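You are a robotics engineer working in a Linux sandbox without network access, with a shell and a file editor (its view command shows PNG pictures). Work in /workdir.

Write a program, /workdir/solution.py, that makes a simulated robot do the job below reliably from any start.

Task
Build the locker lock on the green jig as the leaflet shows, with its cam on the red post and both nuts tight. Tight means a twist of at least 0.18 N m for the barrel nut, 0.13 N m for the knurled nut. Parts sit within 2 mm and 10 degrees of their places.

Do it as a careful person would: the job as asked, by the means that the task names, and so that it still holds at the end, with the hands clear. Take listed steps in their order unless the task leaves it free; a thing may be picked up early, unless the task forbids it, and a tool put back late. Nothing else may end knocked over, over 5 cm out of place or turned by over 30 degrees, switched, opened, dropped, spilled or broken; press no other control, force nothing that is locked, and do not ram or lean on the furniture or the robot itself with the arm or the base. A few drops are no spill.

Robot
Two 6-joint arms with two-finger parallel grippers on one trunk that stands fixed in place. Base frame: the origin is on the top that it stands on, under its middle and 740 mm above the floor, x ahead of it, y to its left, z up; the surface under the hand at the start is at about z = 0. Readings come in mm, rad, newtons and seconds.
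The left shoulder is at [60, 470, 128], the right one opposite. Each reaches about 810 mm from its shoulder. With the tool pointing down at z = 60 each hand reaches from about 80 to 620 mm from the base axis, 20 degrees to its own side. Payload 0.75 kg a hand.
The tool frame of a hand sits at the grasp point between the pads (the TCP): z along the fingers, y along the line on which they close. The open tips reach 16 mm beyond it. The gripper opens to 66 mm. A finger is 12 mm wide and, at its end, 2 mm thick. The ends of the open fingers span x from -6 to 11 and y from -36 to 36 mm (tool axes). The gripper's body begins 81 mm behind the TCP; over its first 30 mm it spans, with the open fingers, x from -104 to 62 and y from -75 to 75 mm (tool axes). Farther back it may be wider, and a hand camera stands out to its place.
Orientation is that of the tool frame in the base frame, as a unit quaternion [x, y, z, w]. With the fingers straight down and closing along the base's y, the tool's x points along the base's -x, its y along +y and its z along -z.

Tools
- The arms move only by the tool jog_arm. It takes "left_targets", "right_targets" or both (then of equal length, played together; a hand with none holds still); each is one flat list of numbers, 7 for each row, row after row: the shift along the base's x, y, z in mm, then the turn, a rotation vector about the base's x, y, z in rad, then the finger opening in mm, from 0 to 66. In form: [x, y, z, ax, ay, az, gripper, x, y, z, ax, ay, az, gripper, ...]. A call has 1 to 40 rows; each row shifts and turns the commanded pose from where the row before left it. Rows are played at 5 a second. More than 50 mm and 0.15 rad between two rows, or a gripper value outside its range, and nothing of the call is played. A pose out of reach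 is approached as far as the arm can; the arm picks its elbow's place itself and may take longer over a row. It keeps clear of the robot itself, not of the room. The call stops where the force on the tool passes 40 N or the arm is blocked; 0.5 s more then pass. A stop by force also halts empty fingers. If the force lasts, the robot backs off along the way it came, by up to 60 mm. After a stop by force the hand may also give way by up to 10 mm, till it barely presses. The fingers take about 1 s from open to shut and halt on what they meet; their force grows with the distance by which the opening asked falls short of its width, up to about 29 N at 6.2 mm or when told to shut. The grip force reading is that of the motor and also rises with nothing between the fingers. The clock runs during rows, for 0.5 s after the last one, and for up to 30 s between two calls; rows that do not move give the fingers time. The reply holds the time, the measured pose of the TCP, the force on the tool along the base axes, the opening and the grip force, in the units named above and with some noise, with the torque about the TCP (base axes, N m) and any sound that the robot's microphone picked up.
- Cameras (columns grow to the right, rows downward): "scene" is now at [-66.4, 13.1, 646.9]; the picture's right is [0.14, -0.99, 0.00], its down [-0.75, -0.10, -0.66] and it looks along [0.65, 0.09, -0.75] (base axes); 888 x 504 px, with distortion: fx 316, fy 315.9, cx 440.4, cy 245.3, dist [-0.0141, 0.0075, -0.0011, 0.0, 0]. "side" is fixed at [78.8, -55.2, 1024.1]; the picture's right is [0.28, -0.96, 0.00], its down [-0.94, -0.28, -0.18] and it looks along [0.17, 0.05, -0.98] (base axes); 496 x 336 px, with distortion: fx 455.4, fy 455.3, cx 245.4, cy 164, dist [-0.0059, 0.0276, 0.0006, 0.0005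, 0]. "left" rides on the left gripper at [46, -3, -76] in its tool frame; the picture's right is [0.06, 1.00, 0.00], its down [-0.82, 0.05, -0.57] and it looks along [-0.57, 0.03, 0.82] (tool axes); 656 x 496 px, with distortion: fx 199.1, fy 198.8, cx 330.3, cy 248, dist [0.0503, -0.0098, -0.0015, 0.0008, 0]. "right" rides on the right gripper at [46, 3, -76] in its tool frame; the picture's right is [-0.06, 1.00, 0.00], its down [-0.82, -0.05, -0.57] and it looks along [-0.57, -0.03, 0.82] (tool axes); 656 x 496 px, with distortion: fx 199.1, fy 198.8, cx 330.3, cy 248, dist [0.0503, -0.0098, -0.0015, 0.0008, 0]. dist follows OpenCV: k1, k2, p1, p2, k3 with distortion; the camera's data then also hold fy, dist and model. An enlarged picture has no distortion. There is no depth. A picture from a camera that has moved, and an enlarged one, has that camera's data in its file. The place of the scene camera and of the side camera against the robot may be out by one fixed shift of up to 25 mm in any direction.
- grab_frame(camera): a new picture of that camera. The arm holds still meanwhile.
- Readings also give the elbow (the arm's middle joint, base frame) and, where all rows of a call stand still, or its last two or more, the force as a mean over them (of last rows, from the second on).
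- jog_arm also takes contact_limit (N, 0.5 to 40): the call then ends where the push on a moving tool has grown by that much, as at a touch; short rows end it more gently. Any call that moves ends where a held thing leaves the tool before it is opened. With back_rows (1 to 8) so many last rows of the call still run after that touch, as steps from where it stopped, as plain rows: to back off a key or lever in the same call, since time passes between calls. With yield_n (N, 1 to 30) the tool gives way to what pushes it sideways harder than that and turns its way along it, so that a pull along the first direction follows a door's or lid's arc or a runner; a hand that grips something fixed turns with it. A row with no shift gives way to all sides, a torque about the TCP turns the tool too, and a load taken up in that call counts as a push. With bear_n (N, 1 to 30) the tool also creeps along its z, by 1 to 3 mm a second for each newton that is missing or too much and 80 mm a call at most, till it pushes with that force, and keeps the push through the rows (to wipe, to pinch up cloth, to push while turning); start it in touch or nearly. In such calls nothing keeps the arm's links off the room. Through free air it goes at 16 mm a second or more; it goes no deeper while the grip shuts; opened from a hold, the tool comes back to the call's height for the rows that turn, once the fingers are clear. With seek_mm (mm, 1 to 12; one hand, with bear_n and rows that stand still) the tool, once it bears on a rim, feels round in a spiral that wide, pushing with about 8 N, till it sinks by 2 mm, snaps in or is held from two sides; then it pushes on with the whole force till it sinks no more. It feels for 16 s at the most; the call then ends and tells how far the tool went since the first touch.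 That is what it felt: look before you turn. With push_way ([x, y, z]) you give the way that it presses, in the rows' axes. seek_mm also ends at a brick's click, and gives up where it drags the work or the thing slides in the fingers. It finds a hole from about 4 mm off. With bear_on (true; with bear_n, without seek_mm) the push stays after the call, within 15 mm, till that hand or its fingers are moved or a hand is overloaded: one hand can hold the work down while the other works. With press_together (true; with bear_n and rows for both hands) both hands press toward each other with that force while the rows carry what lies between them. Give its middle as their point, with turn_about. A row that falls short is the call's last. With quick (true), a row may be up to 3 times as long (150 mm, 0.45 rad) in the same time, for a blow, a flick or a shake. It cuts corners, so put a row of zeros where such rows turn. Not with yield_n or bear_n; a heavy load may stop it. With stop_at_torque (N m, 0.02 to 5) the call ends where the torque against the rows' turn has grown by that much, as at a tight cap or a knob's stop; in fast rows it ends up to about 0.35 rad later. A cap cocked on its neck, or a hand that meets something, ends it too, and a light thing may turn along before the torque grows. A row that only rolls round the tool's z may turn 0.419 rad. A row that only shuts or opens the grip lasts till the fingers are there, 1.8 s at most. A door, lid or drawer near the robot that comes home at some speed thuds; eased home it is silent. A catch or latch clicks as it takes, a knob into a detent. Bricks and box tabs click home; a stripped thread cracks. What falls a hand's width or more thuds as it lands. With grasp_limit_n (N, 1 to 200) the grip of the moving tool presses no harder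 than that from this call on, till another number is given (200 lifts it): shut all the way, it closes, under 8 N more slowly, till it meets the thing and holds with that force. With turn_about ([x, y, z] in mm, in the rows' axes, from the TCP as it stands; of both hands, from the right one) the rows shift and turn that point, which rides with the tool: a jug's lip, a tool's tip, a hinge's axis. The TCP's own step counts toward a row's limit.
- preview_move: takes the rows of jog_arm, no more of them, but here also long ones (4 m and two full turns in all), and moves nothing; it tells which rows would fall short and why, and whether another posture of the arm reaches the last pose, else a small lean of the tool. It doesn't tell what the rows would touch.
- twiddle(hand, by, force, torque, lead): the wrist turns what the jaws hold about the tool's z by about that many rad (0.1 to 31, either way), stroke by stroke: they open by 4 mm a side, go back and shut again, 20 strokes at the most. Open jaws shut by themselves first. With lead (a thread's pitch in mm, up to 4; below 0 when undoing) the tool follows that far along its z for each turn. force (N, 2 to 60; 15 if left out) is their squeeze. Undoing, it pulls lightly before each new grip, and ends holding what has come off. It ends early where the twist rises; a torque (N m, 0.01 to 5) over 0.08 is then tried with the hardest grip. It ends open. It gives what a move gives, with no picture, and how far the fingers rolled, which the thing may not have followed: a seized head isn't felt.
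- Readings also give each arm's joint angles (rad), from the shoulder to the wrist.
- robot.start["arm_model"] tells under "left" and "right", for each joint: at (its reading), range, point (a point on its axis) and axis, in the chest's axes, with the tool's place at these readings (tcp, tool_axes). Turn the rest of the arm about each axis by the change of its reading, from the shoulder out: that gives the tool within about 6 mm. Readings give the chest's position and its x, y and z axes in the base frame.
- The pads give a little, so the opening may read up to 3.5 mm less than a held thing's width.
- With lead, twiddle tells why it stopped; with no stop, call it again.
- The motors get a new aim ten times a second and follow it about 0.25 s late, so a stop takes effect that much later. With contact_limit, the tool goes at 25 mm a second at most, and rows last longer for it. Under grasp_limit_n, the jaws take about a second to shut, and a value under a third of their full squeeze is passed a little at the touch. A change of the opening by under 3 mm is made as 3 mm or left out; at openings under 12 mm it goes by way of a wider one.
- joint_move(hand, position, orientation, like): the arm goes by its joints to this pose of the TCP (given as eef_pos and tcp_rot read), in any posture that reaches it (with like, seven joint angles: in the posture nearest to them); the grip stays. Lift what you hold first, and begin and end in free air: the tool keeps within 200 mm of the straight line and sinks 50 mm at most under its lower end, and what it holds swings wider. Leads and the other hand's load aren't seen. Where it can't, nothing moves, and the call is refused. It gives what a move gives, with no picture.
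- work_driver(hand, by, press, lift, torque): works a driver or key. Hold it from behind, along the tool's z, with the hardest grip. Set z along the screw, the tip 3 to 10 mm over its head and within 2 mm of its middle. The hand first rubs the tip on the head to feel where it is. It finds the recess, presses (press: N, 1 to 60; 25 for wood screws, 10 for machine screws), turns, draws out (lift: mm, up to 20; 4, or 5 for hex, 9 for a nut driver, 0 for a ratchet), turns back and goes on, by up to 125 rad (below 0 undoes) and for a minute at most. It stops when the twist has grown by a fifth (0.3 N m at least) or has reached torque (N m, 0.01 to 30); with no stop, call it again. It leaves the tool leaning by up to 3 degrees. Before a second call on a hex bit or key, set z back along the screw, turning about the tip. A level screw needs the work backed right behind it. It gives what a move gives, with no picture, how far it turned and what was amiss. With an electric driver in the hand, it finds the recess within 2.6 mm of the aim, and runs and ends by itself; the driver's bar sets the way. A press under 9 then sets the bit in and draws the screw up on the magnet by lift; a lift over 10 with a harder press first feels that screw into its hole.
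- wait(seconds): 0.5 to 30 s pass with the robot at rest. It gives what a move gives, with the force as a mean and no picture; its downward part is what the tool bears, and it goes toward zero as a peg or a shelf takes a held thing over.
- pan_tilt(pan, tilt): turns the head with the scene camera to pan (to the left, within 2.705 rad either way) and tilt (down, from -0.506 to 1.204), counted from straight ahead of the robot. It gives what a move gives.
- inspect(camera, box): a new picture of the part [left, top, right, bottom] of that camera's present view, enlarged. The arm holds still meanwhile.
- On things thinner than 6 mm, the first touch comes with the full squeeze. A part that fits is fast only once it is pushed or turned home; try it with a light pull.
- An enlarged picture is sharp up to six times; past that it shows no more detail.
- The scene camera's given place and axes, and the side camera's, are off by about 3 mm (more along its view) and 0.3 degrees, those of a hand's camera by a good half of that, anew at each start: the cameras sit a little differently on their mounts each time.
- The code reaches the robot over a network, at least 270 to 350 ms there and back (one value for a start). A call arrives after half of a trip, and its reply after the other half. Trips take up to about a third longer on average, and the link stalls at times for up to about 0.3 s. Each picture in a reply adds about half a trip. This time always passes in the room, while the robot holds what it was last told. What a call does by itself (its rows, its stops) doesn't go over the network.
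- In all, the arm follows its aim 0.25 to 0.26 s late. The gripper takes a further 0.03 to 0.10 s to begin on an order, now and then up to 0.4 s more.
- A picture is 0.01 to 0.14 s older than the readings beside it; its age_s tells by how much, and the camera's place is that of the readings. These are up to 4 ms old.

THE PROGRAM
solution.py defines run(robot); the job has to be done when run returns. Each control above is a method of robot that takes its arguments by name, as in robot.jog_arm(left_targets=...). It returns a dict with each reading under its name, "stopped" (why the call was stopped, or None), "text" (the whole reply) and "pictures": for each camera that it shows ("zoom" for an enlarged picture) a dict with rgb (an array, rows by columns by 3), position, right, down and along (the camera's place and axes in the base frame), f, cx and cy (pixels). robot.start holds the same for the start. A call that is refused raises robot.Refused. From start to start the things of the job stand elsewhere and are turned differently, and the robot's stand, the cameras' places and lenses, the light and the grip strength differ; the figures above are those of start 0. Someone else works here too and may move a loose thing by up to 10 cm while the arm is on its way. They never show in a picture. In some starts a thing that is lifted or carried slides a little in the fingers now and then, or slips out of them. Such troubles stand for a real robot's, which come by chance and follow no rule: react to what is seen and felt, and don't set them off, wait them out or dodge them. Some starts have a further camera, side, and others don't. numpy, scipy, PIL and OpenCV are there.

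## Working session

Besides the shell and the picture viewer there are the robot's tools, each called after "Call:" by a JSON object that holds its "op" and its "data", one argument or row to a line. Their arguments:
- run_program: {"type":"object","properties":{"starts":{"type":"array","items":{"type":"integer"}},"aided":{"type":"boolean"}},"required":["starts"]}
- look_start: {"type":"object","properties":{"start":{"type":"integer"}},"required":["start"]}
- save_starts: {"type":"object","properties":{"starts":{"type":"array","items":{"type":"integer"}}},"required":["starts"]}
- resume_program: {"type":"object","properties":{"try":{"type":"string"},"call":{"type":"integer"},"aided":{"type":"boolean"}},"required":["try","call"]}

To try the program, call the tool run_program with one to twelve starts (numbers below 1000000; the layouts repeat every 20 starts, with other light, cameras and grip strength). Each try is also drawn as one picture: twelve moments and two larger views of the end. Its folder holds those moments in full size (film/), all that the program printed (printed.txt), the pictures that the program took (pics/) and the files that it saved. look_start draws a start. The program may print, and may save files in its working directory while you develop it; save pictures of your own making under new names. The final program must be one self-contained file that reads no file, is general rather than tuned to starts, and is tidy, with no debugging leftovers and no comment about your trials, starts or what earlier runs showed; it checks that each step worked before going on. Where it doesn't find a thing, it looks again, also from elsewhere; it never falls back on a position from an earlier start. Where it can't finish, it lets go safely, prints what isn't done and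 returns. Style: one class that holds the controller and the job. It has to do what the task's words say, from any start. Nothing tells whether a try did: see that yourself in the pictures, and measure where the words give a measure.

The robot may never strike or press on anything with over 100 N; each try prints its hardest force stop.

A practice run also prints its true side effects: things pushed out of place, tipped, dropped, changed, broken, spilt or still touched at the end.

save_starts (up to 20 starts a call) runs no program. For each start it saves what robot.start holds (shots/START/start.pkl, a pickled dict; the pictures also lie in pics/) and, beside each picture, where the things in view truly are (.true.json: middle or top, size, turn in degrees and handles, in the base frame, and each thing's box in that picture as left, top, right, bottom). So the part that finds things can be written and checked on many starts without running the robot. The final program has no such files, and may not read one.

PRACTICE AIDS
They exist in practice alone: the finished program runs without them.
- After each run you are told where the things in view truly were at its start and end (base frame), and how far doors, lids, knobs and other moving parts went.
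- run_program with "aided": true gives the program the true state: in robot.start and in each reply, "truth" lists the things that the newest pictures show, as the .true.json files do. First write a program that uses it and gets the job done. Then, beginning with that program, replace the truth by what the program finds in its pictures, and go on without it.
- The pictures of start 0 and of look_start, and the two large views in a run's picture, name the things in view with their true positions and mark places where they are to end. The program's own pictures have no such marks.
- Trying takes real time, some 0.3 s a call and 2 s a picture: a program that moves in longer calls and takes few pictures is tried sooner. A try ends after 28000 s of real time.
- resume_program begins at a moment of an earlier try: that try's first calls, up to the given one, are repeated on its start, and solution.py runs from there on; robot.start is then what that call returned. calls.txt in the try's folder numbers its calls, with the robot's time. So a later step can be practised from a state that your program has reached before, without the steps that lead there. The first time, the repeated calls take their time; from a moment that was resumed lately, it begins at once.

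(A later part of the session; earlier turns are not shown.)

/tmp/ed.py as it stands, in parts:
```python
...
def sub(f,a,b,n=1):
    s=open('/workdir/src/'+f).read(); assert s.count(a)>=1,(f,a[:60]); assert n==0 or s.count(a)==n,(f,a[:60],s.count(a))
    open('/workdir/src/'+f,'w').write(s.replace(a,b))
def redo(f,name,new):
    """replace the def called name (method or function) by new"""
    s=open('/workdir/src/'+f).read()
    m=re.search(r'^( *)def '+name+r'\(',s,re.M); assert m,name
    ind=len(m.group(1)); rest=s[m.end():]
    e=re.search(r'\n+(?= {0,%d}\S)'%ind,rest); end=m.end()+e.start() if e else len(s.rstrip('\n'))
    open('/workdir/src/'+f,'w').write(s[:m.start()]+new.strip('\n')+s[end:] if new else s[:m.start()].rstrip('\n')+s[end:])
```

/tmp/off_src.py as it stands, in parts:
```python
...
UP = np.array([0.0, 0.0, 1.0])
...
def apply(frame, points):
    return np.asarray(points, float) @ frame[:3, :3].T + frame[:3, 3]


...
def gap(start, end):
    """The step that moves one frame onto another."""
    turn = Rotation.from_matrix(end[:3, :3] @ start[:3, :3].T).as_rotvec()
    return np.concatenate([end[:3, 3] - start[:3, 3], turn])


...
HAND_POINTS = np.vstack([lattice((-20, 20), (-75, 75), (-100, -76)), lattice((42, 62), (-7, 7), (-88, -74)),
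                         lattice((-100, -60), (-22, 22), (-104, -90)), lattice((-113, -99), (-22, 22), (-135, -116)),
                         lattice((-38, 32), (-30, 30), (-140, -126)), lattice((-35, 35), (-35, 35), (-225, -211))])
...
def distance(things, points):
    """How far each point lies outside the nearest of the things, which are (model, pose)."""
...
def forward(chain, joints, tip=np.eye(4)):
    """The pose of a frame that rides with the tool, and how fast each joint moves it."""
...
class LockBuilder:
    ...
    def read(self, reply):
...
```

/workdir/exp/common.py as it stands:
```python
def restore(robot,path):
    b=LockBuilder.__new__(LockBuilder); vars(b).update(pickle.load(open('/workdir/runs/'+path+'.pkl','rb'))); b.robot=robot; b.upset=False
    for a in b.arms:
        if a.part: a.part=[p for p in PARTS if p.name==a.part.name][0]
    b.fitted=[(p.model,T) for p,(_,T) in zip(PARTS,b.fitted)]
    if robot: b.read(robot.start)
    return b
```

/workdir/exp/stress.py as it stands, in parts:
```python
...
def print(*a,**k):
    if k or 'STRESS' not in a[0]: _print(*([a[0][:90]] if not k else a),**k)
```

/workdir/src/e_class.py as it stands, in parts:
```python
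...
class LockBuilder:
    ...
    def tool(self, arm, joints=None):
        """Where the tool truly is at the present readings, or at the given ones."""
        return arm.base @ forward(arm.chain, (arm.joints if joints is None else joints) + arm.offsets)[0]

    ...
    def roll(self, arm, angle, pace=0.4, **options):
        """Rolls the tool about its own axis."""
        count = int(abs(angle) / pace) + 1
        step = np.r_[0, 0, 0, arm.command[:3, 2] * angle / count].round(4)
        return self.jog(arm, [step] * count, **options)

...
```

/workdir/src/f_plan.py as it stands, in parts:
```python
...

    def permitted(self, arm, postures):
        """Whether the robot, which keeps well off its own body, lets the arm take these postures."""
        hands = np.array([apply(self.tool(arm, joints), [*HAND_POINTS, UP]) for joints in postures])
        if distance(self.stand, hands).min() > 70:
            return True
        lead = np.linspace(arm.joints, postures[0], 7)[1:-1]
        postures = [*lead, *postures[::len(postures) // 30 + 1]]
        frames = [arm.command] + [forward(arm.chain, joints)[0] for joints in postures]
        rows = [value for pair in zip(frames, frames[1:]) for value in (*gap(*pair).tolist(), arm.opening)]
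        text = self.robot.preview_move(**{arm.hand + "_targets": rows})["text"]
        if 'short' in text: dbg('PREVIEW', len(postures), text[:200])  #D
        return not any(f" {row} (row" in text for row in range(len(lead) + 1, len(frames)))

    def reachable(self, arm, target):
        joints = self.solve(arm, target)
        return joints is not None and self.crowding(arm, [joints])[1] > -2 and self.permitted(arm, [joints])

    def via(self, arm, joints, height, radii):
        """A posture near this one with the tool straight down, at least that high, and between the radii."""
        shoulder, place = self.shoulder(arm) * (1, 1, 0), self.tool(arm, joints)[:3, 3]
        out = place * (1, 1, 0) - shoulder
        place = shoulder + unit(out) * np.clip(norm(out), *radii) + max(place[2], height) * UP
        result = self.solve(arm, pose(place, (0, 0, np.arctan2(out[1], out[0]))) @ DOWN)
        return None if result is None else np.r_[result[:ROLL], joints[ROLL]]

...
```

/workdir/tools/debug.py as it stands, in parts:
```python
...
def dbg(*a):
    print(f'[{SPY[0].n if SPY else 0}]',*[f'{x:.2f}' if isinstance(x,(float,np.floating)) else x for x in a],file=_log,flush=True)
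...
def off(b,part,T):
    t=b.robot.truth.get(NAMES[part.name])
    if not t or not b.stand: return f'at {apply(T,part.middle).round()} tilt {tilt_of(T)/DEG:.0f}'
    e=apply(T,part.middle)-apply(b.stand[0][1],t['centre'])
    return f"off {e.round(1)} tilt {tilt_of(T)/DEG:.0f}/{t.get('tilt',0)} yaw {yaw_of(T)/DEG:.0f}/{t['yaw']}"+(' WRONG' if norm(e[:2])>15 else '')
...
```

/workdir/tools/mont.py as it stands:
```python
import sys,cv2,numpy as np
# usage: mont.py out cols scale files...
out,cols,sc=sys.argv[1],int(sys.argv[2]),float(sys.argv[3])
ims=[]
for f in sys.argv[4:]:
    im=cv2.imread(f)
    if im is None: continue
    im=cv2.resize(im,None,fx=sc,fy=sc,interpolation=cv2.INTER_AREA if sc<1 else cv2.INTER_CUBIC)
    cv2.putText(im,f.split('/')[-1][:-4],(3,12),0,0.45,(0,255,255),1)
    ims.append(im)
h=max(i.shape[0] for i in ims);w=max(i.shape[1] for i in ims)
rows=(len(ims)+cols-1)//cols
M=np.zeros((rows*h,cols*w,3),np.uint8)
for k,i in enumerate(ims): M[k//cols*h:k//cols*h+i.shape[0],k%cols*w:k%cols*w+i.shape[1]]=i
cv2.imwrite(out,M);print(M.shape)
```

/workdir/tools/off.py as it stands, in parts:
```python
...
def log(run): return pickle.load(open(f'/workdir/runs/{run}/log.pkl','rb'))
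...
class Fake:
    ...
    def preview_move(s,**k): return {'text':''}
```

```bash
cd /workdir; cat tools/debug.py tools/off.py tools/g tools/ed.py; grep -n "PREVIEW" runs/026_*/debug.txt | cut -c1-260 | awk -F: '{c[$1]++; if (c[$1]<=4) print}' | head -50
```

```text
import time,pickle
_log=open('debug.txt','w'); _n=[0]
np.set_printoptions(suppress=True,linewidth=250,precision=2)
def dbg(*a):
    print(f'[{SPY[0].n if SPY else 0}]',*[f'{x:.2f}' if isinstance(x,(float,np.floating)) else x for x in a],file=_log,flush=True)
SPY=[]
def show(T): return f"{T[:3,3].round(2)} yaw {yaw_of(T)/DEG:.1f} lean {(T[:2,2]/DEG).round(1)}"
def d6(g): return np.r_[g[:3],g[3:]/DEG].round(2)
def said(r): return ' | '.join(l for l in r['text'].split('\n') if not l.startswith(('left_','right_','clock','chest','head pan','left joints','right joints','truth','stops so far','hardest press')))[:300]
def snap(name,view,items,screens=()):
    im=(255*(np.clip(view.image,0,255)[:,:,::-1]/255)**.7).astype(np.uint8).copy()
    for (m,T),col in zip(items,[(0,255,0),(255,0,255),(0,255,255),(255,255,0),(0,0,255)]*5):
        for p in sketch(view,m,T,[s for s in screens if s[0] is not m]).pixels: cv2.circle(im,tuple(int(a) for a in np.round(p*16)),12,col,-1,cv2.LINE_AA,4)
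    cv2.imwrite(f'o{SPY[0].n:04d}_{name.replace(" ","_")}.jpg',im)
class Spy:
    def __init__(s,robot):
        s._r=robot; s.start=robot.start; s.Refused=robot.Refused; s.log=[('start',{},{k:v for k,v in robot.start.items() if k!='pictures'},0)]; s.truth={t['name']:t for t in robot.start.get('truth') or []}; s.n=0; s.t0=time.time(); s.real=0; SPY.append(s); s.last=robot.start
    def __getattr__(s,name):
        f=getattr(s._r,name)
        def g(**k):
            t=time.time(); s.n+=1; r=f(**k); s.real+=time.time()-t
            s.log.append((name,k,{a:b for a,b in r.items() if a!='pictures'},time.time()-t))
            if 'clock' in r: s.last=r
            if isinstance(r.get('truth'),list): s.truth.update({t['name']:t for t in r['truth']})
            return r
        return g
    def save(s): pickle.dump(s.log,open('log.pkl','wb')); dbg('calls',s.n,'real',round(time.time()-s.t0),'in robot',round(s.real))
NAMES=dict(zip([p.name for p in PARTS],['locker plug','threaded barrel','door plate','large washer','barrel nut','drive washer','locking cam','knurled nut']))
def off(b,part,T):
    t=b.robot.truth.get(NAMES[part.name])
    if not t or not b.stand: return f'at {apply(T,part.middle).round()} tilt {tilt_of(T)/DEG:.0f}'
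    e=apply(T,part.middle)-apply(b.stand[0][1],t['centre'])
    return f"off {e.round(1)} tilt {tilt_of(T)/DEG:.0f}/{t.get('tilt',0)} yaw {yaw_of(T)/DEG:.0f}/{t['yaw']}"+(' WRONG' if norm(e[:2])>15 else '')
def dump(b,name):
    pickle.dump({k:({n:Record(**{**vars(c),'image':None}) for n,c in v.items()} if k=='cameras' else v) for k,v in vars(b).items() if k!='robot'},open(name+'.pkl','wb')); dbg('DUMP',name,'clock',b.robot.last['clock'])
def yaws(b,part): return [b.robot.truth.get(n,{}).get('yaw') for n in (NAMES[part.name],'locker plug','threaded barrel','drive washer','locking cam')]
import os,traceback
START=int(os.getcwd().split('start')[-1]) if 'start' in os.getcwd() else -1
FLAGS=open('/workdir/flags').read().split()
def trouble_dump(b,t):
    dump(b,f't{b.robot.n}')
    if not isinstance(t,RuntimeError): dbg(traceback.format_exc())
    _n[0]+='STRESS' not in str(t)
    _n[0]+='nowhere' in str(t)
    if _n[0]>6: raise KeyboardInterrupt('too many troubles')
def extra(b,arm,part):
    if 'search' in FLAGS:
        keep=dict(b.lying)
        for p in PARTS[len(b.fitted)-1:len(b.fitted)+1]: b.search_lock(arm,p)
        b.lying=keep
if f'strip{START}' in FLAGS: PARTS[7].torque=0.8
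"""offline access to the builder: b=state(run,name); at(b,L,call)"""
import sys,glob,pickle,os
import numpy as np
np.set_printoptions(suppress=True,linewidth=220,precision=2)
_src=''.join(l for f in sorted(glob.glob('/workdir/src/*.py')) for l in open(f) if not l.rstrip().endswith('#D'))
open('/tmp/off_src.py','w').write(_src); exec(compile(_src,'/tmp/off_src.py','exec'),globals())
exec(open('/workdir/exp/common.py').read(),globals())
def log(run): return pickle.load(open(f'/workdir/runs/{run}/log.pkl','rb'))
def at(b,L,i):
    while 'left_eef_pos' not in L[i][2]: i-=1
    b.read(L[i][2])
def show(T): return f"{T[:3,3].round(1)} yaw {yaw_of(T)/DEG:.1f} lean {(T[:2,2]/DEG).round(1)}"
def d6(g): return np.r_[g[:3],g[3:]/DEG].round(2)
import json,cv2
def load(path):
    path=path.replace('.png','').replace('.json','')
    c=json.load(open(path+'.json')); c['rgb']=cv2.imread(path+'.png')[:,:,::-1]; return make_view(c)
def zooms(run,L):
    """call number -> picture file"""
    F=sorted(glob.glob(f'/workdir/runs/{run}/pics/*_zoom.png'),key=lambda f:int(os.path.basename(f).split('_')[0]))
    return dict(zip([i for i,l in enumerate(L) if l[0]=='inspect'],F))
def view_at(b,L,Z,i):
    at(b,L,i); cam=L[i][1]['camera']; arm=next((a for a in b.arms if a.hand==cam),None)
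    v=load(Z[i]); v.frame=b.tool(arm)@arm.mount if arm else b.scene_base@b.head
    return v,arm
_d=open('/workdir/tools/dev.py').read(); exec(_d[_d.index('def draw'):_d.index('def show')])
class Fake:
    class Refused(Exception): pass
    def preview_move(s,**k): return {'text':''}
#!/bin/bash
# g run from to [all] : debug lines between two call numbers
d=$(ls -d /workdir/runs/$1 | tail -1)
if [ -z "$4" ]; then F='\]   (glide|steer|sink|travel|cand)|sight|board|leaflet|calibrated|\] jig|aside \[0. 0. 1.\]'; else F='zzzz'; fi
awk -F'[][]' -v a=$2 -v b=$3 '$2+0>=a && $2+0<=b' $d/debug.txt | grep -vE "$F" | sed -E 's/ +/ /g; s/\[ /[/g; s/ \]/]/g; s/([0-9]\.[0-9])[0-9]([] ])/\1\2/2g' | cut -c1-190
import re
def sub(f,a,b,n=1):
    s=open('/workdir/src/'+f).read(); assert s.count(a)>=1,(f,a[:60]); assert n==0 or s.count(a)==n,(f,a[:60],s.count(a))
    open('/workdir/src/'+f,'w').write(s.replace(a,b))
def redo(f,name,new):
    """replace the def called name (method or function) by new"""
    s=open('/workdir/src/'+f).read()
    m=re.search(r'^( *)def '+name+r'\(',s,re.M); assert m,name
    ind=len(m.group(1)); rest=s[m.end():]
    e=re.search(r'\n+(?= {0,%d}\S)'%ind,rest); end=m.end()+e.start() if e else len(s.rstrip('\n'))
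    open('/workdir/src/'+f,'w').write(s[:m.start()]+new.strip('\n')+s[end:] if new else s[:m.start()].rstrip('\n')+s[end:])
runs/026_start13/debug.txt:265:[225] PREVIEW 7 left hand would fall short: row 5, 6, 7 (row 5: the arm would meet the other arm; short by 12.0 mm and 0.035 rad; no clear posture reaches the last pose from here)
runs/026_start13/debug.txt:266:[227] PREVIEW 7 left hand would fall short: row 5, 6, 7 (row 5: the arm would meet the other arm; short by 14.0 mm and 0.035 rad; no clear posture reaches the last pose from here)
runs/026_start13/debug.txt:267:[228] PREVIEW 7 left hand would fall short: row 5, 6, 7 (row 5: the arm would meet the other arm; short by 12.0 mm and 0.035 rad; no clear posture reaches the last pose from here)
runs/026_start13/debug.txt:268:[230] PREVIEW 7 left hand would fall short: row 5, 6, 7 (row 5: the arm would meet the other arm; short by 14.0 mm and 0.035 rad; no clear posture reaches the last pose from here)
runs/026_start24/debug.txt:134:[143] PREVIEW 7 left hand would fall short: row 7 (row 7: the arm would meet the robot's body; short by 31.0 mm and 0.0 rad; no clear posture reaches the last pose from here; it does with the tool turned by [0.105, 0
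runs/026_start24/debug.txt:135:[144] PREVIEW 7 left hand would fall short: row 7 (row 7: the arm would meet the robot's body; short by 31.0 mm and 0.0 rad; no clear posture reaches the last pose from here; it does with the tool turned by [0.105, 0
runs/026_start24/debug.txt:136:[145] PREVIEW 7 left hand would fall short: row 7 (row 7: the arm would meet the robot's body; short by 10.0 mm and 0.0 rad; no clear posture reaches the last pose from here; it does with the tool turned by [0.035, 0
runs/026_start24/debug.txt:137:[146] PREVIEW 7 left hand would fall short: row 7 (row 7: the arm would meet the robot's body; short by 27.0 mm and 0.0 rad; no clear posture reaches the last pose from here; it does with the tool turned by [0.227, 0
runs/026_start25/debug.txt:211:[171] PREVIEW 8 right hand would fall short: row 4, 5, 6, 7, 8 (row 4: the arm would meet the robot's body; short by 42.0 mm and 0.279 rad; another posture of the arm reaches the last pose)
runs/026_start25/debug.txt:212:[172] PREVIEW 8 right hand would fall short: row 3, 4, 5, 6, 7, 8 (row 3: the arm would meet the robot's body; short by 22.0 mm and 0.14 rad; another posture of the arm reaches the last pose)
runs/026_start25/debug.txt:688:[611] PREVIEW 7 left hand would fall short: row 6, 7 (row 6: the arm would meet the robot's body; short by 23.0 mm and 0.244 rad; another posture of the arm reaches the last pose)
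runs/026_start25/debug.txt:689:[612] PREVIEW 7 left hand would fall short: row 6, 7 (row 6: the arm would meet the robot's body; short by 23.0 mm and 0.244 rad; another posture of the arm reaches the last pose)
runs/026_start29/debug.txt:83:[61] PREVIEW 7 left hand would fall short: row 6, 7 (row 6: the arm would meet the robot's body; short by 9.0 mm and 0.035 rad; no clear posture reaches the last pose from here; it does with the tool turned by [-0.1
runs/026_start29/debug.txt:84:[62] PREVIEW 7 left hand would fall short: row 7 (row 7: the arm would meet the robot's body; short by 35.0 mm and 0.0 rad; another posture of the arm reaches the last pose)
runs/026_start29/debug.txt:85:[63] PREVIEW 7 left hand would fall short: row 6, 7 (row 6: the arm would meet the robot's body; short by 9.0 mm and 0.035 rad; no clear posture reaches the last pose from here; it does with the tool turned by [-0.1
runs/026_start29/debug.txt:86:[64] PREVIEW 7 left hand would fall short: row 7 (row 7: the arm would meet the robot's body; short by 35.0 mm and 0.0 rad; another posture of the arm reaches the last pose)
runs/026_start32/debug.txt:225:[206] PREVIEW 7 left hand would fall short: row 7 (row 7: the arm would meet the robot's body; short by 24.0 mm and 0.0 rad; another posture of the arm reaches the last pose)
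runs/026_start32/debug.txt:226:[207] PREVIEW 7 left hand would fall short: row 7 (row 7: the arm would meet the robot's body; short by 33.0 mm and 0.0 rad; no clear posture reaches the last pose from here; it does with the tool turned by [0.017, 0
runs/026_start32/debug.txt:227:[208] PREVIEW 7 left hand would fall short: row 7 (row 7: the arm would meet the robot's body; short by 24.0 mm and 0.0 rad; another posture of the arm reaches the last pose)
runs/026_start32/debug.txt:228:[209] PREVIEW 7 left hand would fall short: row 7 (row 7: the arm would meet the robot's body; short by 33.0 mm and 0.0 rad; no clear posture reaches the last pose from here; it does with the tool turned by [0.017, 0
runs/026_start35/debug.txt:252:[199] PREVIEW 8 left hand would fall short: row 3, 4, 5, 6, 7, 8 (row 3: the arm would meet the robot's body; short by 34.0 mm and 0.279 rad; another posture of the arm reaches the last pose)
runs/026_start35/debug.txt:253:[200] PREVIEW 8 left hand would fall short: row 3, 4, 5, 6, 7, 8 (row 3: the arm would meet the robot's body; short by 30.0 mm and 0.227 rad; another posture of the arm reaches the last pose)
runs/026_start35/debug.txt:254:[201] PREVIEW 8 left hand would fall short: row 3, 4, 5, 6, 7, 8 (row 3: the arm would meet the robot's body; short by 8.0 mm and 0.052 rad; another posture of the arm reaches the last pose)
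runs/026_start35/debug.txt:255:[202] PREVIEW 8 left hand would fall short: row 4, 5, 6, 7, 8 (row 4: the arm would meet the robot's body; short by 17.0 mm and 0.105 rad; another posture of the arm reaches the last pose)
runs/026_start37/debug.txt:962:[827] PREVIEW 7 left hand would fall short: row 5, 6, 7 (row 5: the arm would meet the other arm; short by 4.0 mm and 0.017 rad; another posture of the arm reaches the last pose)
runs/026_start37/debug.txt:963:[828] PREVIEW 7 left hand would fall short: row 5, 6, 7 (row 5: the arm would meet the other arm; short by 17.0 mm and 0.052 rad; another posture of the arm reaches the last pose)
runs/026_start37/debug.txt:964:[829] PREVIEW 7 left hand would fall short: row 5, 6, 7 (row 5: the arm would meet the other arm; short by 17.0 mm and 0.035 rad; another posture of the arm reaches the last pose)
runs/026_start37/debug.txt:965:[830] PREVIEW 7 left hand would fall short: row 5, 6, 7 (row 5: the arm would meet the other arm; short by 17.0 mm and 0.035 rad; another posture of the arm reaches the last pose)
```

```bash
cd /workdir; for s in 24 32; do echo == $s; grep -n "TROUBLE" runs/026_start$s/debug.txt | cut -c1-150; done; grep -c PREVIEW runs/026_*/debug.txt; python - <<'E'
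exec(open('/workdir/tools/off.py').read())
import collections
for s in (13,24,25,29,32,34,35,36,37,38):
    L=log(f'026_start{s}')
    c=collections.Counter(l[0] for l in L); t=collections.Counter()
    for l in L: t[l[0]]+=l[3]
    print(s,{k:(c[k],round(t[k])) for k in c if c[k]>3},[l for l in L if 'clock' in l[2]][-1][2]['clock'])
E
```

```text
== 24
187:[195] TROUBLE the barrel slipped out of the fingers
307:[310] TROUBLE the door plate slipped out of the fingers
578:[663] TROUBLE STRESS cam
892:[992] TROUBLE there is no room to turn the knurled nut
951:[1071] TROUBLE there is no room to turn the knurled nut
1011:[1149] TROUBLE there is no room to turn the knurled nut
1072:[1228] TROUBLE there is no room to turn the knurled nut
1133:[1307] TROUBLE there is no room to turn the knurled nut
1166:    dbg('TROUBLE', trouble); trouble_dump(self, trouble)  #D
== 32
95:[86] TROUBLE STRESS plug
454:[441] TROUBLE there is no room to turn the barrel nut
550:[615] TROUBLE STRESS drive washer
688:[758] TROUBLE STRESS knurled nut
runs/026_start13/debug.txt:5
runs/026_start24/debug.txt:417
runs/026_start25/debug.txt:6
runs/026_start29/debug.txt:70
runs/026_start32/debug.txt:84
runs/026_start34/debug.txt:0
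runs/026_start35/debug.txt:270
runs/026_start36/debug.txt:0
runs/026_start37/debug.txt:5
runs/026_start38/debug.txt:0
13 {'joint_move': (32, 27), 'jog_arm': (407, 735), 'inspect': (365, 508), 'preview_move': (34, 27)} 1772.9
24 {'joint_move': (18, 13), 'jog_arm': (393, 592), 'inspect': (186, 225), 'preview_move': (708, 380)} 1377.0
25 {'joint_move': (29, 25), 'jog_arm': (1070, 4818), 'inspect': (344, 366), 'preview_move': (109, 64)} 3962.7
29 {'joint_move': (28, 23), 'jog_arm': (570, 1024), 'inspect': (262, 344), 'preview_move': (121, 65)} 2005.7
32 {'joint_move': (18, 14), 'jog_arm': (462, 801), 'inspect': (169, 198), 'preview_move': (309, 144)} 1237.7
34 {'joint_move': (32, 26), 'jog_arm': (497, 963), 'inspect': (310, 381), 'preview_move': (11, 5)} 2077.8
35 {'joint_move': (28, 34), 'jog_arm': (457, 818), 'inspect': (559, 717), 'preview_move': (314, 123)} 2239.9
36 {'joint_move': (29, 22), 'jog_arm': (403, 867), 'inspect': (213, 259)} 1309.9
37 {'joint_move': (34, 27), 'jog_arm': (543, 950), 'inspect': (336, 460), 'preview_move': (33, 12)} 1761.1
38 {'joint_move': (15, 12), 'jog_arm': (457, 814), 'inspect': (134, 154)} 1046.1
```

```bash
cd /workdir; tools/g 026_start24 900 995 | grep -v PREVIEW | tail -20;  awk -F'[][]' '$2+0>=955 && $2+0<=993' runs/026_start24/debug.txt | cut -c1-230 | head -50
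```

```text
[927] plan knurled nut right 18.45 open 35.8 pitch 28.0 tool [-134.2 -178.3 18.3] yaw -120.0 lean [-13.5 -23.4] 
[934] look knurled nut 0.79 like 0.0 rest -1.6 [-133.4 -173.4 -0.0] yaw 0.5 lean [-2.2 -7.9] [-1.1 1.6 -0.0] off [-7.3 3.6 -0.7] tilt 8/0 yaw 1/-27.0
[942] plan knurled nut right 0.28 open 35.8 pitch 0.0 tool [-134.1 -176.0 18.2] yaw -150.3 lean [-2.2 -7.9] 
[945] look knurled nut 0.68 like 0.9 rest -0.4 [-133.2 -174.9 -0.4] yaw -0.0 lean [-0. -0.] [0.1 -1.4 -0.3] off [-7. 2.8 -1.] tilt 0/0 yaw -0/-27.0
[956] plan knurled nut right 0.21 open 35.8 pitch 0.0 tool [-133.2 -174.9 18.0] yaw -165.0 lean [-0. -0.] 
[958] again knurled nut 0.51 [-133.6 -174.7 -0.0] yaw -0.0 lean [-0. -0.] [-0.3 0.2 0.4 0.0 -0.0 -0.]
[961] width 20.50 [-0.1 -0.8 0.3 0.7 0.3 -0.2]
[963] again knurled nut 0.49 [-133.8 -175.1 39.6] yaw 0.1 lean [0.3 -0.3] [-0.0 0.1 -0.2 0.3 0.2 -0.]
[992] TROUBLE there is no room to turn the knurled nut
[992] DUMP t992 clock 1140.70
[956] plan knurled nut right 0.21 open 35.80 pitch 0.00 tool [-133.29 -174.92   18.07] yaw -165.0 lean [-0. -0.] 
[957]   glide 6 [-0.28 -0.9  -0.52 -0.19  0.12 -0.34] [-0. -2.  3. -1.  2. -1.]
[958] again knurled nut 0.51 [-133.65 -174.71   -0.03] yaw -0.0 lean [-0. -0.] [-0.36  0.21  0.4   0.01 -0.04 -0.  ]
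[959]   steer [  0.  17.   0.   0. -14.   0.] [-0.  2.  2. -0.  1.  1.] [ 0.3  -1.04 -1.17 -0.63  0.02 -0.44]
[960]   sink [ 0.  6.  0.  0. -8.  0.] [ 0.32 -0.55  0.18 -0.77  0.   -0.4 ] 2.70
[961] width 20.50 [-0.11 -0.89  0.39  0.78  0.34 -0.29]
[961] aside [0. 0. 1.]
[962]   glide 6 [-0.3   0.29  1.95 -0.03  0.13  0.06] [-0. -2.  3. -1.  1. -1.]
[963] again knurled nut 0.49 [-133.84 -175.17   39.67] yaw 0.1 lean [ 0.3 -0.3] [-0.08  0.11 -0.27  0.33  0.21 -0.  ]
[964] PREVIEW 6 right hand would fall short: row 1, 2, 3, 4, 5, 6 (row 1: the arm would meet the robot's body; short by 4.0 mm and 0.017 rad; another posture of the arm reaches the last pose)
[965] PREVIEW 6 right hand would fall short: row 1, 2, 3, 4, 5, 6 (row 1: the arm would meet the robot's body; short by 6.0 mm and 0.017 rad; another posture of the arm reaches the last pose)
[966] PREVIEW 6 right hand would fall short: row 1, 2, 3, 4, 5, 6 (row 1: the arm would meet the robot's body; short by 7.0 mm and 0.017 rad; another posture of the arm reaches the last pose)
[967] PREVIEW 6 right hand would fall short: row 1, 2, 3, 4, 5, 6 (row 1: the arm would meet the robot's body; short by 7.0 mm and 0.017 rad; another posture of the arm reaches the last pose)
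[968] PREVIEW 6 right hand would fall short: row 1, 2, 3, 4, 5, 6 (row 1: the arm would meet the robot's body; short by 9.0 mm and 0.017 rad; another posture of the arm reaches the last pose)
[969] PREVIEW 6 right hand would fall short: row 1, 2, 3, 4, 5, 6 (row 1: the arm would meet the robot's body; short by 9.0 mm and 0.017 rad; another posture of the arm reaches the last pose)
[970] PREVIEW 6 right hand would fall short: row 1, 2, 3, 4, 5, 6 (row 1: the arm would meet the robot's body; short by 9.0 mm and 0.017 rad; another posture of the arm reaches the last pose)
[971] PREVIEW 6 right hand would fall short: row 1, 2, 3, 4, 5, 6 (row 1: the arm would meet the robot's body; short by 10.0 mm and 0.035 rad; another posture of the arm reaches the last pose)
[972] PREVIEW 6 right hand would fall short: row 1, 2, 3, 4, 5, 6 (row 1: the arm would meet the robot's body; short by 10.0 mm and 0.035 rad; another posture of the arm reaches the last pose)
[973] PREVIEW 6 right hand would fall short: row 1, 2, 3, 4, 5, 6 (row 1: the arm would meet the robot's body; short by 10.0 mm and 0.035 rad; another posture of the arm reaches the last pose)
[974] PREVIEW 6 right hand would fall short: row 1, 2, 3, 4, 5, 6 (row 1: the arm would meet the robot's body; short by 10.0 mm and 0.052 rad; another posture of the arm reaches the last pose)
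[975] PREVIEW 6 right hand would fall short: row 1, 2, 3, 4, 5, 6 (row 1: the arm would meet the robot's body; short by 10.0 mm and 0.052 rad; another posture of the arm reaches the last pose)
[976] PREVIEW 6 right hand would fall short: row 1, 2, 3, 4, 5, 6 (row 1: the arm would meet the robot's body; short by 9.0 mm and 0.07 rad; another posture of the arm reaches the last pose)
[977] PREVIEW 6 right hand would fall short: row 1, 2, 3, 4, 5, 6 (row 1: the arm would meet the robot's body; short by 9.0 mm and 0.07 rad; another posture of the arm reaches the last pose)
[978] PREVIEW 6 right hand would fall short: row 1, 2, 3, 4, 5, 6 (row 1: the arm would meet the robot's body; short by 8.0 mm and 0.07 rad; another posture of the arm reaches the last pose)
[979] PREVIEW 6 right hand would fall short: row 1, 2, 3, 4, 5, 6 (row 1: the arm would meet the robot's body; short by 8.0 mm and 0.087 rad; another posture of the arm reaches the last pose)
[980] PREVIEW 6 right hand would fall short: row 1, 2, 3, 4, 5, 6 (row 1: the arm would meet the robot's body; short by 8.0 mm and 0.087 rad; another posture of the arm reaches the last pose)
[981] PREVIEW 6 right hand would fall short: row 1, 2, 3, 4, 5, 6 (row 1: the arm would meet the robot's body; short by 8.0 mm and 0.087 rad; another posture of the arm reaches the last pose)
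[982] PREVIEW 6 right hand would fall short: row 1, 2, 3, 4, 5, 6 (row 1: the arm would meet the robot's body; short by 8.0 mm and 0.105 rad; another posture of the arm reaches the last pose)
[983] PREVIEW 6 right hand would fall short: row 1, 2, 3, 4, 5, 6 (row 1: the arm would meet the robot's body; short by 9.0 mm and 0.122 rad; another posture of the arm reaches the last pose)
[984] PREVIEW 6 right hand would fall short: row 1, 2, 3, 4, 5, 6 (row 1: the arm would meet the robot's body; short by 9.0 mm and 0.122 rad; another posture of the arm reaches the last pose)
[985] PREVIEW 6 right hand would fall short: row 1, 2, 3, 4, 5, 6 (row 1: the arm would meet the robot's body; short by 9.0 mm and 0.14 rad; another posture of the arm reaches the last pose)
[986] PREVIEW 6 right hand would fall short: row 1, 2, 3, 4, 5, 6 (row 1: the arm would meet the robot's body; short by 9.0 mm and 0.157 rad; another posture of the arm reaches the last pose)
[987] PREVIEW 6 right hand would fall short: row 1, 2, 3, 4, 5, 6 (row 1: the arm would meet the robot's body; short by 9.0 mm and 0.157 rad; another posture of the arm reaches the last pose)
[988] PREVIEW 6 right hand would fall short: row 1, 2, 3, 4, 5, 6 (row 1: the arm would meet the robot's body; short by 9.0 mm and 0.175 rad; another posture of the arm reaches the last pose)
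[989] PREVIEW 6 right hand would fall short: row 1, 2, 3, 4, 5, 6 (row 1: the arm would meet the robot's body; short by 10.0 mm and 0.192 rad; another posture of the arm reaches the last pose)
[990] PREVIEW 6 right hand would fall short: row 1, 2, 3, 4, 5, 6 (row 1: the arm would meet the robot's body; short by 9.0 mm and 0.192 rad; another posture of the arm reaches the last pose)
[991] PREVIEW 6 right hand would fall short: row 1, 2, 3, 4, 5, 6 (row 1: the arm would meet the robot's body; short by 9.0 mm and 0.192 rad; another posture of the arm reaches the last pose)
[992] PREVIEW 6 right hand would fall short: row 2, 3, 4, 5, 6 (row 2: the arm would meet the robot's body; short by 27.0 mm and 0.541 rad; another posture of the arm reaches the last pose)
[992] TROUBLE there is no room to turn the knurled nut
[992] DUMP t992 clock 1140.70
```

```bash
cd /workdir; ls runs/026_start24 | grep -v '^o' ; ls runs/026_start24/film | head -20
```

```text
barrel.pkl
barrel_nut.pkl
calls.txt
cam.pkl
debug.txt
door_plate.pkl
drive_washer.pkl
film
film.png
knurled_nut.pkl
large_washer.pkl
log.pkl
pics
plug.pkl
printed.txt
solution.py
t1071.pkl
t1149.pkl
t1228.pkl
t1307.pkl
t195.pkl
t310.pkl
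t663.pkl
t992.pkl
00_0s.png
01_44s.png
02_83s.png
03_143s.png
04_225s.png
05_317s.png
06_500s.png
07_651s.png
08_805s.png
09_991s.png
10_1157s.png
11_1389s.png
```

```bash
cd /workdir; mkdir -p old/src5; cp src/* old/src5/; grep -ho "(row [0-9]*: [a-z' ]*" runs/02[56]_*/debug.txt | sed 's/row [0-9]*//' | sort | uniq -c
python - <<'E'
exec(open('/workdir/tools/ed.py').read())
redo('f_plan.py','permitted','''
    def permitted(self, arm, postures):
        """Whether the robot, which keeps well off its own body, lets the arm take these postures."""
        hands = np.array([apply(self.tool(arm, joints), [*HAND_POINTS, UP]) for joints in postures])
        if distance(self.stand, hands).min() > 70:
            return True
        vias = [self.via(arm, joints, 110, (280, 280)) for joints in (arm.joints, postures[0])]
        far = np.abs(postures[0] - arm.joints).max() > 0.2 and all(via is not None for via in vias)
        lead = np.linspace(*vias, 4) if far else []
        postures = [*lead, *postures[::len(postures) // 30 + 1]]
        frames = [arm.command] + [forward(arm.chain, joints)[0] for joints in postures]
        rows = [value for pair in zip(frames, frames[1:]) for value in (*gap(*pair).tolist(), arm.opening)]
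        text = self.robot.preview_move(**{arm.hand + "_targets": rows})["text"]
        if 'short' in text: dbg('PREVIEW', len(lead), len(postures), text[:200])  #D
        return not any(f"row {row}: the arm would meet the robot" in text for row in range(len(lead) + 1, len(frames)))
''')
sub('e_class.py','count = int(abs(angle) / pace) + 1','count = min(int(abs(angle) / pace) + 1, 40)')
E
for s in 13 34 35 25 29 37 38; do echo == $s; grep "TROUBLE" runs/026_start$s/debug.txt | cut -c1-150 | grep -v dbg; done
```

```text
    181 (: the arm would meet the other arm
    932 (: the arm would meet the robot's body
== 13
[83] TROUBLE STRESS plug
[154] TROUBLE STRESS door plate
[250] TROUBLE the door plate slipped out of the fingers
[427] TROUBLE STRESS drive washer
[477] TROUBLE the drive washer is not where it was
[560] TROUBLE the drive washer is not where it was
[621] TROUBLE there is no room to get at the drive washer
[691] TROUBLE the drive washer is not where it was
[768] TROUBLE the drive washer is not where it was
[840] TROUBLE the drive washer is not where it was
== 34
[158] TROUBLE STRESS barrel
[178] TROUBLE STRESS door plate
[269] TROUBLE STRESS large washer
[289] TROUBLE STRESS barrel nut
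[393] TROUBLE STRESS drive washer
[424] TROUBLE the drive washer is not where it was
[492] TROUBLE the drive washer is not where it was
[599] TROUBLE the drive washer does not come into the open
[676] TROUBLE the drive washer does not come into the open
[747] TROUBLE the drive washer does not come into the open
[799] TROUBLE the drive washer is not where it was
[852] TROUBLE the drive washer is not where it was
== 35
[81] TROUBLE STRESS plug
[148] TROUBLE the plug is not where it was
[372] TROUBLE STRESS large washer
[542] TROUBLE the large washer is not where it was
[744] TROUBLE the large washer is not where it was
[894] TROUBLE the large washer is not where it was
[1037] TROUBLE the large washer is nowhere to be seen
[1360] TROUBLE the drive washer does not go on
== 25
[118] TROUBLE STRESS barrel
[396] TROUBLE STRESS drive washer
[492] TROUBLE the drive washer does not come into the open
[555] TROUBLE STRESS cam
[619] TROUBLE the knurled nut is not where it was
[671] TROUBLE STRESS knurled nut
[918] TROUBLE the knurled nut does not get tight
[1080] TROUBLE the knurled nut does not get tight
[1241] TROUBLE the knurled nut does not get tight
[1387] TROUBLE the knurled nut is not straight in the lock
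[1554] TROUBLE the knurled nut does not get tight
== 29
[91] TROUBLE the left arm did not get there: stopped in row 1 (left hand): the force on the tool passed its limit at 40 N (the readings are from after
[238] TROUBLE STRESS barrel
[276] TROUBLE the barrel is not where it was
[337] TROUBLE the barrel is not where it was
[401] TROUBLE the right arm did not get there: stopped in row 10 (right hand): the force on the tool passed its limit at 40 N (the readings are from a
[658] TROUBLE STRESS barrel nut
[859] TROUBLE STRESS knurled nut
== 37
[96] TROUBLE STRESS plug
[238] TROUBLE the barrel is not where it was
[275] TROUBLE the barrel is not where it was
[317] TROUBLE STRESS barrel
[395] TROUBLE STRESS door plate
[536] TROUBLE STRESS large washer
[622] TROUBLE STRESS barrel nut
[738] TROUBLE STRESS drive washer
== 38
[375] TROUBLE targets must be a list of 7 to 280 entries
[445] TROUBLE STRESS cam
```

```bash
cd /workdir; tools/g 026_start29 60 110 a | grep -v PREVIEW | cut -c1-220; cat runs/026_start29/printed.txt | cut -c1-200
```

```text
[60] cand cam 0.143 0.86 1.0 off [-4.8 1.1 1.4] tilt 4/0 yaw -14/-104.0
[60] found cam 0.86 off [-4.8 1.1 1.4] tilt 4/0 yaw -14/-104.0
[60] DUMP plug clock 77.80
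[67] plan plug left 44.69 open 22 pitch 72.0 tool [-1.9 332.9 17.4] yaw -52.2 lean [7.3 36.6] 
[69] travel left 1 0.00 16.73
[70] glide 20 [-0.1 0.07 -0.6 0.4 0.1 0.1] [-1. -2. 2. 1. 1. -1.]
[72] sight board 0.58 [2.3 -0.6 -0.1 -0.0 -0.0 -0.0]
[73] sight board 0.59 [2.4 -0.6 -0.1 -0.0 -0.0 -0.0]
[73] look plug 0.73 like 0.9 rest -0.3 [4.5 317.1 10.4] yaw 140.3 lean [-33.1 45.9] [1.1 0.6 -0.5] off [-3.1 -0.5 -0.2] tilt 99/99 yaw 140/67.0
[80] plan plug left 43.53 open 22 pitch 72.0 tool [-0.7 333.4 17.1] yaw -51.7 lean [7.6 36.] 
[81] glide 4 [0.1 0.38 -1.3 0. 0.1 0.1] [-1. -2. 2. 0. 1. -0.]
[82] again plug 0.64 [4.0 317.1 10.7] yaw 140.7 lean [-33. 46.] [-0.5 -0.0 0.2 -0.2 0.4 -0.1]
[83] steer [33. 24. 0. 34. -12. 0.] [-17. -10. -1. -9. 2. 3.] [2.84 3.3 1.3 -0.0 0.3 1.0]
[84] steer [27. 3. 0. 0. -9. 0.] [-15. -2. -6. -9. 6. 7.] [3.12 2.3 1.2 0.3 0.1 0.2]
[85] steer [-5. 26. 0. 18. 19. -23.] [-11. -9. -2. -2. -2. 2.] [3.39 1.8 1.5 -0.8 0.8 0.6]
[86] steer [10. 12. 0. 0. 4. 0.] [-9. -9. -3. -2. -2. 7.] [3.49 1.5 1.5 -0.8 1.1 0.6]
[87] steer [7. 14. 0. 0. 7. 0.] [-7. -5. -4. -2. 3. -0.] [2.66 0.7 1.6 -1.1 1.7 0.2]
[88] steer [32. -34. 20. 0. -44. 12.] [2. -10. -1. -5. 1. 9.] [0.48 -0.0 1.7 0.6 -0.4 0.0]
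[89] sink [4. 8. 0. 0. -6. 0.] [0.73 0.0 5.3 0.8 -0.3 0.0] 19.20
[90] sink [-18. 27. 0. 18. 15. -36.] [1.05 0.6 5.2 -0.3 0.0 0.1] 25.70
[91] SAID stopped in row 1 (left hand): the force on the tool passed its limit at 40 N (the readings are from after the stop); the commanded pose is now the measured one
[91] TROUBLE the left arm did not get there: stopped in row 1 (left hand): the force on the tool passed its limit at 40 N (the readings are from after the stop); the commanded pose is now th
[91] DUMP t91 clock 172.60
[94] glide 6 [0.08 1.2 -0.3 -0.0 -0.4 -0.5] [4. 2. 5. 4. -0. -3.]
[105] plan plug left 45.65 open 30 pitch 100.0 tool [-4.8 324.6 19.5] yaw -51.8 lean [-11. -9.7] 
[106] travel left 1 0.50 10.55
[107] glide 34 [-1.47 -0.3 0.9 -0.2 -0.0 -0.3] [3. 3. 4. 4. -0. -3.]
[109] sight board 0.82 [-0.8 0.4 -0.7 -0.0 0.0 0.1]
[110] sight board 0.81 [-1. 0.4 -0.7 -0. 0.0 0.1]
[110] look plug 0.52 like 1.0 rest -1.5 [4.8 317.6 9.1] yaw 152.0 lean [-33.3 45.8] [0.8 0.5 -1.6] off [-2.8 0. -1.5] tilt 99/99 yaw 152/67.0
Setback: the left arm did not get there: stopped in row 1 (left hand): the force on the to
Setback: the barrel is not where it was.
Setback: the barrel is not where it was.
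Setback: the right arm did not get there: stopped in row 10 (right hand): the force on the
The lock is built.
```

```bash
cd /workdir; tools/g 026_start29 236 410 | grep -v PREVIEW | cut -c1-200
```

```text
[236] STRESS DROP barrel [14.13 22.6 71.6] yaw 179.9 lean [0.1 -0.]
[238] TROUBLE STRESS barrel
[238] DUMP t238 clock 438.30
[243] search lock barrel 0.23 0.0 [-7.1 0.5 31.5] yaw -174.6 lean [-0. 0.] off [-37.9 -17.1 23.] tilt 0/180 yaw -175/46.0 WRONG
[245] search lock barrel 0.24 0.1 [-0.9 0.7 18.6] yaw 119.7 lean [-0.1 0.1] off [-31.6 -17. 10.1] tilt 0/180 yaw 120/46.0 WRONG
[247] search lock plug 0.60 1.0 [-0.4 -0.2 28.0] yaw 178.9 lean [-0.1 -0.] off [-4.2 0.1 0.6] tilt 0/0 yaw 179/-90.0
[255] found door plate 0.89 off [-3.2 -0.2 0.3] tilt 0/0 yaw 36/-54.0
[257] found barrel nut 0.73 off [-3.6 0.7 -0.5] tilt 0/0 yaw 16/136.0
[259] found knurled nut 0.87 off [-3.7 -0.8 -0.5] tilt 0/0 yaw -0/-83.0
[260] found drive washer 0.77 off [-3.5 0.5 0.1] tilt 0/0 yaw -15/-104.0
[263] found large washer 0.75 off [-3.8 0.8 0.] tilt 0/0 yaw -0/-104.0
[266] found barrel 0.53 off [-147.3 -250.9 5.2] tilt 109/180 yaw -141/46.0 WRONG
[269] found cam 0.81 off [-4.8 1.1 1.3] tilt 4/0 yaw -14/-104.0
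[270] plan barrel right 71.31 open 33.6 pitch 140.0 tool [-123.4 -231.0 32.1] yaw 97.7 lean [-29.3 -25.3] 
[276] look barrel 0.56 like 0.0 rest -0.9 [-108.0 -228.5 17.6] yaw -122.5 lean [8.7 32.8] [10.5 12.4 -7.3] off [-137.5 -241.4 7.4] tilt 36/180 yaw -122/46.0 WRONG
[276] TROUBLE the barrel is not where it was
[276] DUMP t276 clock 546.50
[287] search lock barrel 0.29 0.2 [7.4 12.4 43.5] yaw -129.4 lean [-0.1 0.] off [-23.3 -5.3 35.] tilt 0/180 yaw -129/46.0 WRONG
[289] search lock barrel 0.25 0.1 [-0.8 0.6 18.6] yaw 107.9 lean [-0. 0.1] off [-31.5 -17. 10.1] tilt 0/180 yaw 108/46.0 WRONG
[291] search lock plug 0.62 0.9 [-0.2 -0.3 27.6] yaw 0.2 lean [-0.1 0.1] off [-4. 0. 0.3] tilt 0/0 yaw 0/-90.0
[299] found door plate 0.89 off [-3.2 -0.2 0.3] tilt 0/0 yaw 36/-54.0
[301] found barrel nut 0.73 off [-3.6 0.7 -0.5] tilt 0/0 yaw 16/136.0
[302] found knurled nut 0.87 off [-3.7 -0.9 -0.5] tilt 0/0 yaw -0/-83.0
[303] found drive washer 0.77 off [-3.5 0.5 0.1] tilt 0/0 yaw -14/-104.0
[306] found large washer 0.75 off [-3.8 0.8 0.] tilt 0/0 yaw -0/-104.0
[309] found barrel 0.50 off [-4.4 -0.2 0.4] tilt 174/180 yaw -80/46.0
[311] found cam 0.88 off [-4.8 1.1 1.5] tilt 4/0 yaw -14/-104.0
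[311] plan barrel right 74.46 open 25.6 pitch 160.0 tool [34.1 11.4 23.6] yaw -42.2 lean [19.5 -10.3] 
[314] look barrel 0.70 like 0.0 rest -3.9 [26.9 17.9 17.9] yaw 81.8 lean [-16.6 -3.6] [-0.1 -0.0 -7.8] off [-6.2 -0.3 -7.1] tilt 163/180 yaw 82/46.0
[314] plan barrel right 24.76 open 0 pitch 162.7 tool [32.6 21.5 29.9] yaw -45.0 lean [-0. 0.] [32. 0. 0.]
[316] look barrel 0.51 like 0.9 rest -1.2 [27.3 17.6 24.7] yaw 41.4 lean [-4.3 5.9] [0.3 -0.2 6.7] off [-4. 0.8 -0.6] tilt 173/180 yaw 41/46.0
[318] plan barrel right 77.91 open 25.6 pitch 160.0 tool [34.6 11.8 21.7] yaw -38.4 lean [19.3 -17.7] 
[320] look barrel 0.71 like 0.0 rest -3.9 [27. 18.7 17.7] yaw -115.9 lean [-14.1 12.9] [-0.3 1.0 -7.0] off [-5.8 2.9 -7.3] tilt 161/180 yaw -116/46.0
[320] plan barrel right 29.54 open 0 pitch 165.9 tool [35.4 25.1 31.7] yaw -45.0 lean [19.6 0.] [29.5 -12.2 0.]
[322] again barrel 0.49 [24.9 12.6 10.6] yaw -166.1 lean [-1.2 -10.] [-2.0 -6.0 -7.0 -29.1 -10.4 -58.0]
[333] plan barrel left 26.45 open 0 pitch 153.0 tool [51.3 21.2 31.7] yaw 0.0 lean [13.9 13.9] [22.6 22.6 0.]
[337] look barrel 0.54 like 0.0 rest -12.1 [22.4 12.1 7.4] yaw -95.0 lean [9.4 -29.5] [-22.3 0.8 -10.2] off [-1.9 -8.9 -16.7] tilt 147/180 yaw -95/46.0
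[337] TROUBLE the barrel is not where it was
[337] DUMP t337 clock 739.00
[342] search lock barrel 0.23 0.0 [-6.9 0.0 31.3] yaw -169.0 lean [0. 0.] off [-32.7 -16.7 22.8] tilt 0/180 yaw -169/46.0 WRONG
[344] search lock barrel 0.26 0.1 [-0.8 0.4 17.3] yaw 135.3 lean [0. 0.] off [-26.5 -16.3 8.8] tilt 0/180 yaw 135/46.0 WRONG
[346] search lock plug 0.62 1.0 [-0.1 -0.3 27.7] yaw 0.3 lean [-0.1 0.1] off [-3.9 -0. 0.3] tilt 0/0 yaw 0/-90.0
[354] found door plate 0.89 off [-3.2 -0.2 0.3] tilt 0/0 yaw 36/-54.0
[356] found barrel nut 0.73 off [-3.6 0.7 -0.5] tilt 0/0 yaw 16/136.0
[358] found knurled nut 0.87 off [-3.7 -0.8 -0.5] tilt 0/0 yaw 0/-83.0
[360] found drive washer 0.77 off [-3.5 0.5 0.1] tilt 0/0 yaw 75/-104.0
[363] found large washer 0.75 off [-3.8 0.8 0.] tilt 0/0 yaw -0/-104.0
[371] found barrel 0.48 off [-3.4 0.3 -0.4] tilt 179/180 yaw -88/46.0
[373] found cam 0.81 off [-4.8 1.1 1.3] tilt 4/0 yaw -14/-104.0
[373] plan barrel right 90.17 open 28.6 pitch 160.0 tool [19.5 15.0 25.5] yaw 38.3 lean [-15.8 -11.2] 
[376] look barrel 0.63 like 0.0 rest 2.4 [38.3 21.8 30.8] yaw 133.8 lean [-40.2 0.1] [16.0 4.6 5.7] off [6.7 5.1 7.8] tilt 136/180 yaw 134/46.0
[376] plan barrel right 64.95 open 33.6 pitch 140.0 tool [32.6 23.6 34.4] yaw -11.3 lean [5.4 9.5] 
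[378] look barrel 0.56 like 0.9 rest -0.4 [22.1 17.0 24.5] yaw -139.6 lean [0. -0.6] [-16.2 -4.7 -6.2] off [-3.6 0.3 -0.9] tilt 179/180 yaw -140/46.0
[378] plan barrel right 5.11 open 0 pitch 179.4 tool [24.4 14.7 36.1] yaw -45.0 lean [-0. 0.] [22.6 22.6 0.]
[380] look barrel 0.53 like 0.9 rest -1.5 [22.8 17.1 23.8] yaw 68.0 lean [-0.3 3.3] [0.7 0.0 -0.7] off [-2.9 0.9 -1.6] tilt 177/180 yaw 68/46.0
[380] plan barrel right 3.93 open 0 pitch 176.6 tool [25.1 14.8 35.8] yaw -45.0 lean [-0. 0.] [22.6 22.6 0.]
[382] again barrel 0.64 [22.3 17.4 24.9] yaw 137.3 lean [0.9 -1.1] [-0.4 0.3 1.1 -4.4 -1.1 -0.0]
[389] plan barrel right 61.67 open 33.6 pitch 160.0 tool [40.9 22.7 23.3] yaw -59.2 lean [9.2 -15.8] 
[391] look barrel 0.61 like 0.0 rest -3.8 [41.1 38.3 17.9] yaw -67.5 lean [1.6 0.8] [5.2 7.2 -6.9] off [-3.3 0.7 -7.5] tilt 178/180 yaw -67/48.0
[391] plan barrel right 11.03 open 0 pitch 178.1 tool [43.4 35.9 29.7] yaw -45.0 lean [-0. 0.] [22.6 22.6 0.]
[393] look barrel 0.51 like 0.9 rest -1.2 [41.1 37.2 24.6] yaw -6.3 lean [-1.7 6.] [-0.0 -1.0 6.6] off [-3.8 0.4 -0.7] tilt 174/180 yaw -6/48.0
[393] plan barrel right 66.56 open 33.6 pitch 160.0 tool [43.6 28.1 21.8] yaw -74.5 lean [6.8 -24.4] 
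[395] look barrel 0.72 like 0.0 rest -3.9 [40.9 38.3 17.9] yaw -136.7 lean [-7.7 16.1] [-0.1 1.1 -6.7] off [-4.9 3. -7.1] tilt 162/180 yaw -137/48.0
[395] plan barrel right 17.15 open 0 pitch 161.8 tool [43.2 35.9 33.4] yaw -45.0 lean [-0. 0.] [22.6 22.6 0.]
[397] again barrel 0.63 [41.0 37.9 25.4] yaw 142.1 lean [2.5 -1.5] [0.1 -0.3 7.5 0.0 -22.9 146.0]
[401] SAID stopped in row 10 (right hand): the force on the tool passed its limit at 40 N (the readings are from after the stop); the commanded pose is now the measured one
[401] TROUBLE the right arm did not get there: stopped in row 10 (right hand): the force on the tool passed its limit at 40 N (the readings are from after the stop); the commanded pose is no
[401] DUMP t401 clock 955.00
[408] search lock plug 0.63 0.9 [-0.1 -0.2 28.1] yaw -0.0 lean [-0.2 -0.] off [-3.9 0. 0.8] tilt 0/0 yaw -0/-90.0
[408] plan barrel left 15.78 open 0 pitch 161.8 tool [43.2 35.9 33.4] yaw -45.0 lean [-0. 0.] [22.6 22.6 0.]
[410] look barrel 0.66 like 0.9 rest -0.5 [41.3 41.8 24.4] yaw 158.3 lean [0.6 -0.4] [0.3 3.5 6.5] off [-3.3 0. -1.] tilt 179/180 yaw 158/45.0
[410] plan barrel left 66.21 open 33.6 pitch 140.0 tool [44.9 47.6 23.0] yaw -122.6 lean [19.2 31.4] 
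```

```bash
cd /workdir/runs/026_start29; python ../../tools/mont.py /tmp/m.jpg 3 0.8 o0073_look.jpg o0082_again.jpg o0110_look.jpg o0391_look.jpg o0393_look.jpg o0397_again.jpg
```

```text
(804, 1575, 3)
```

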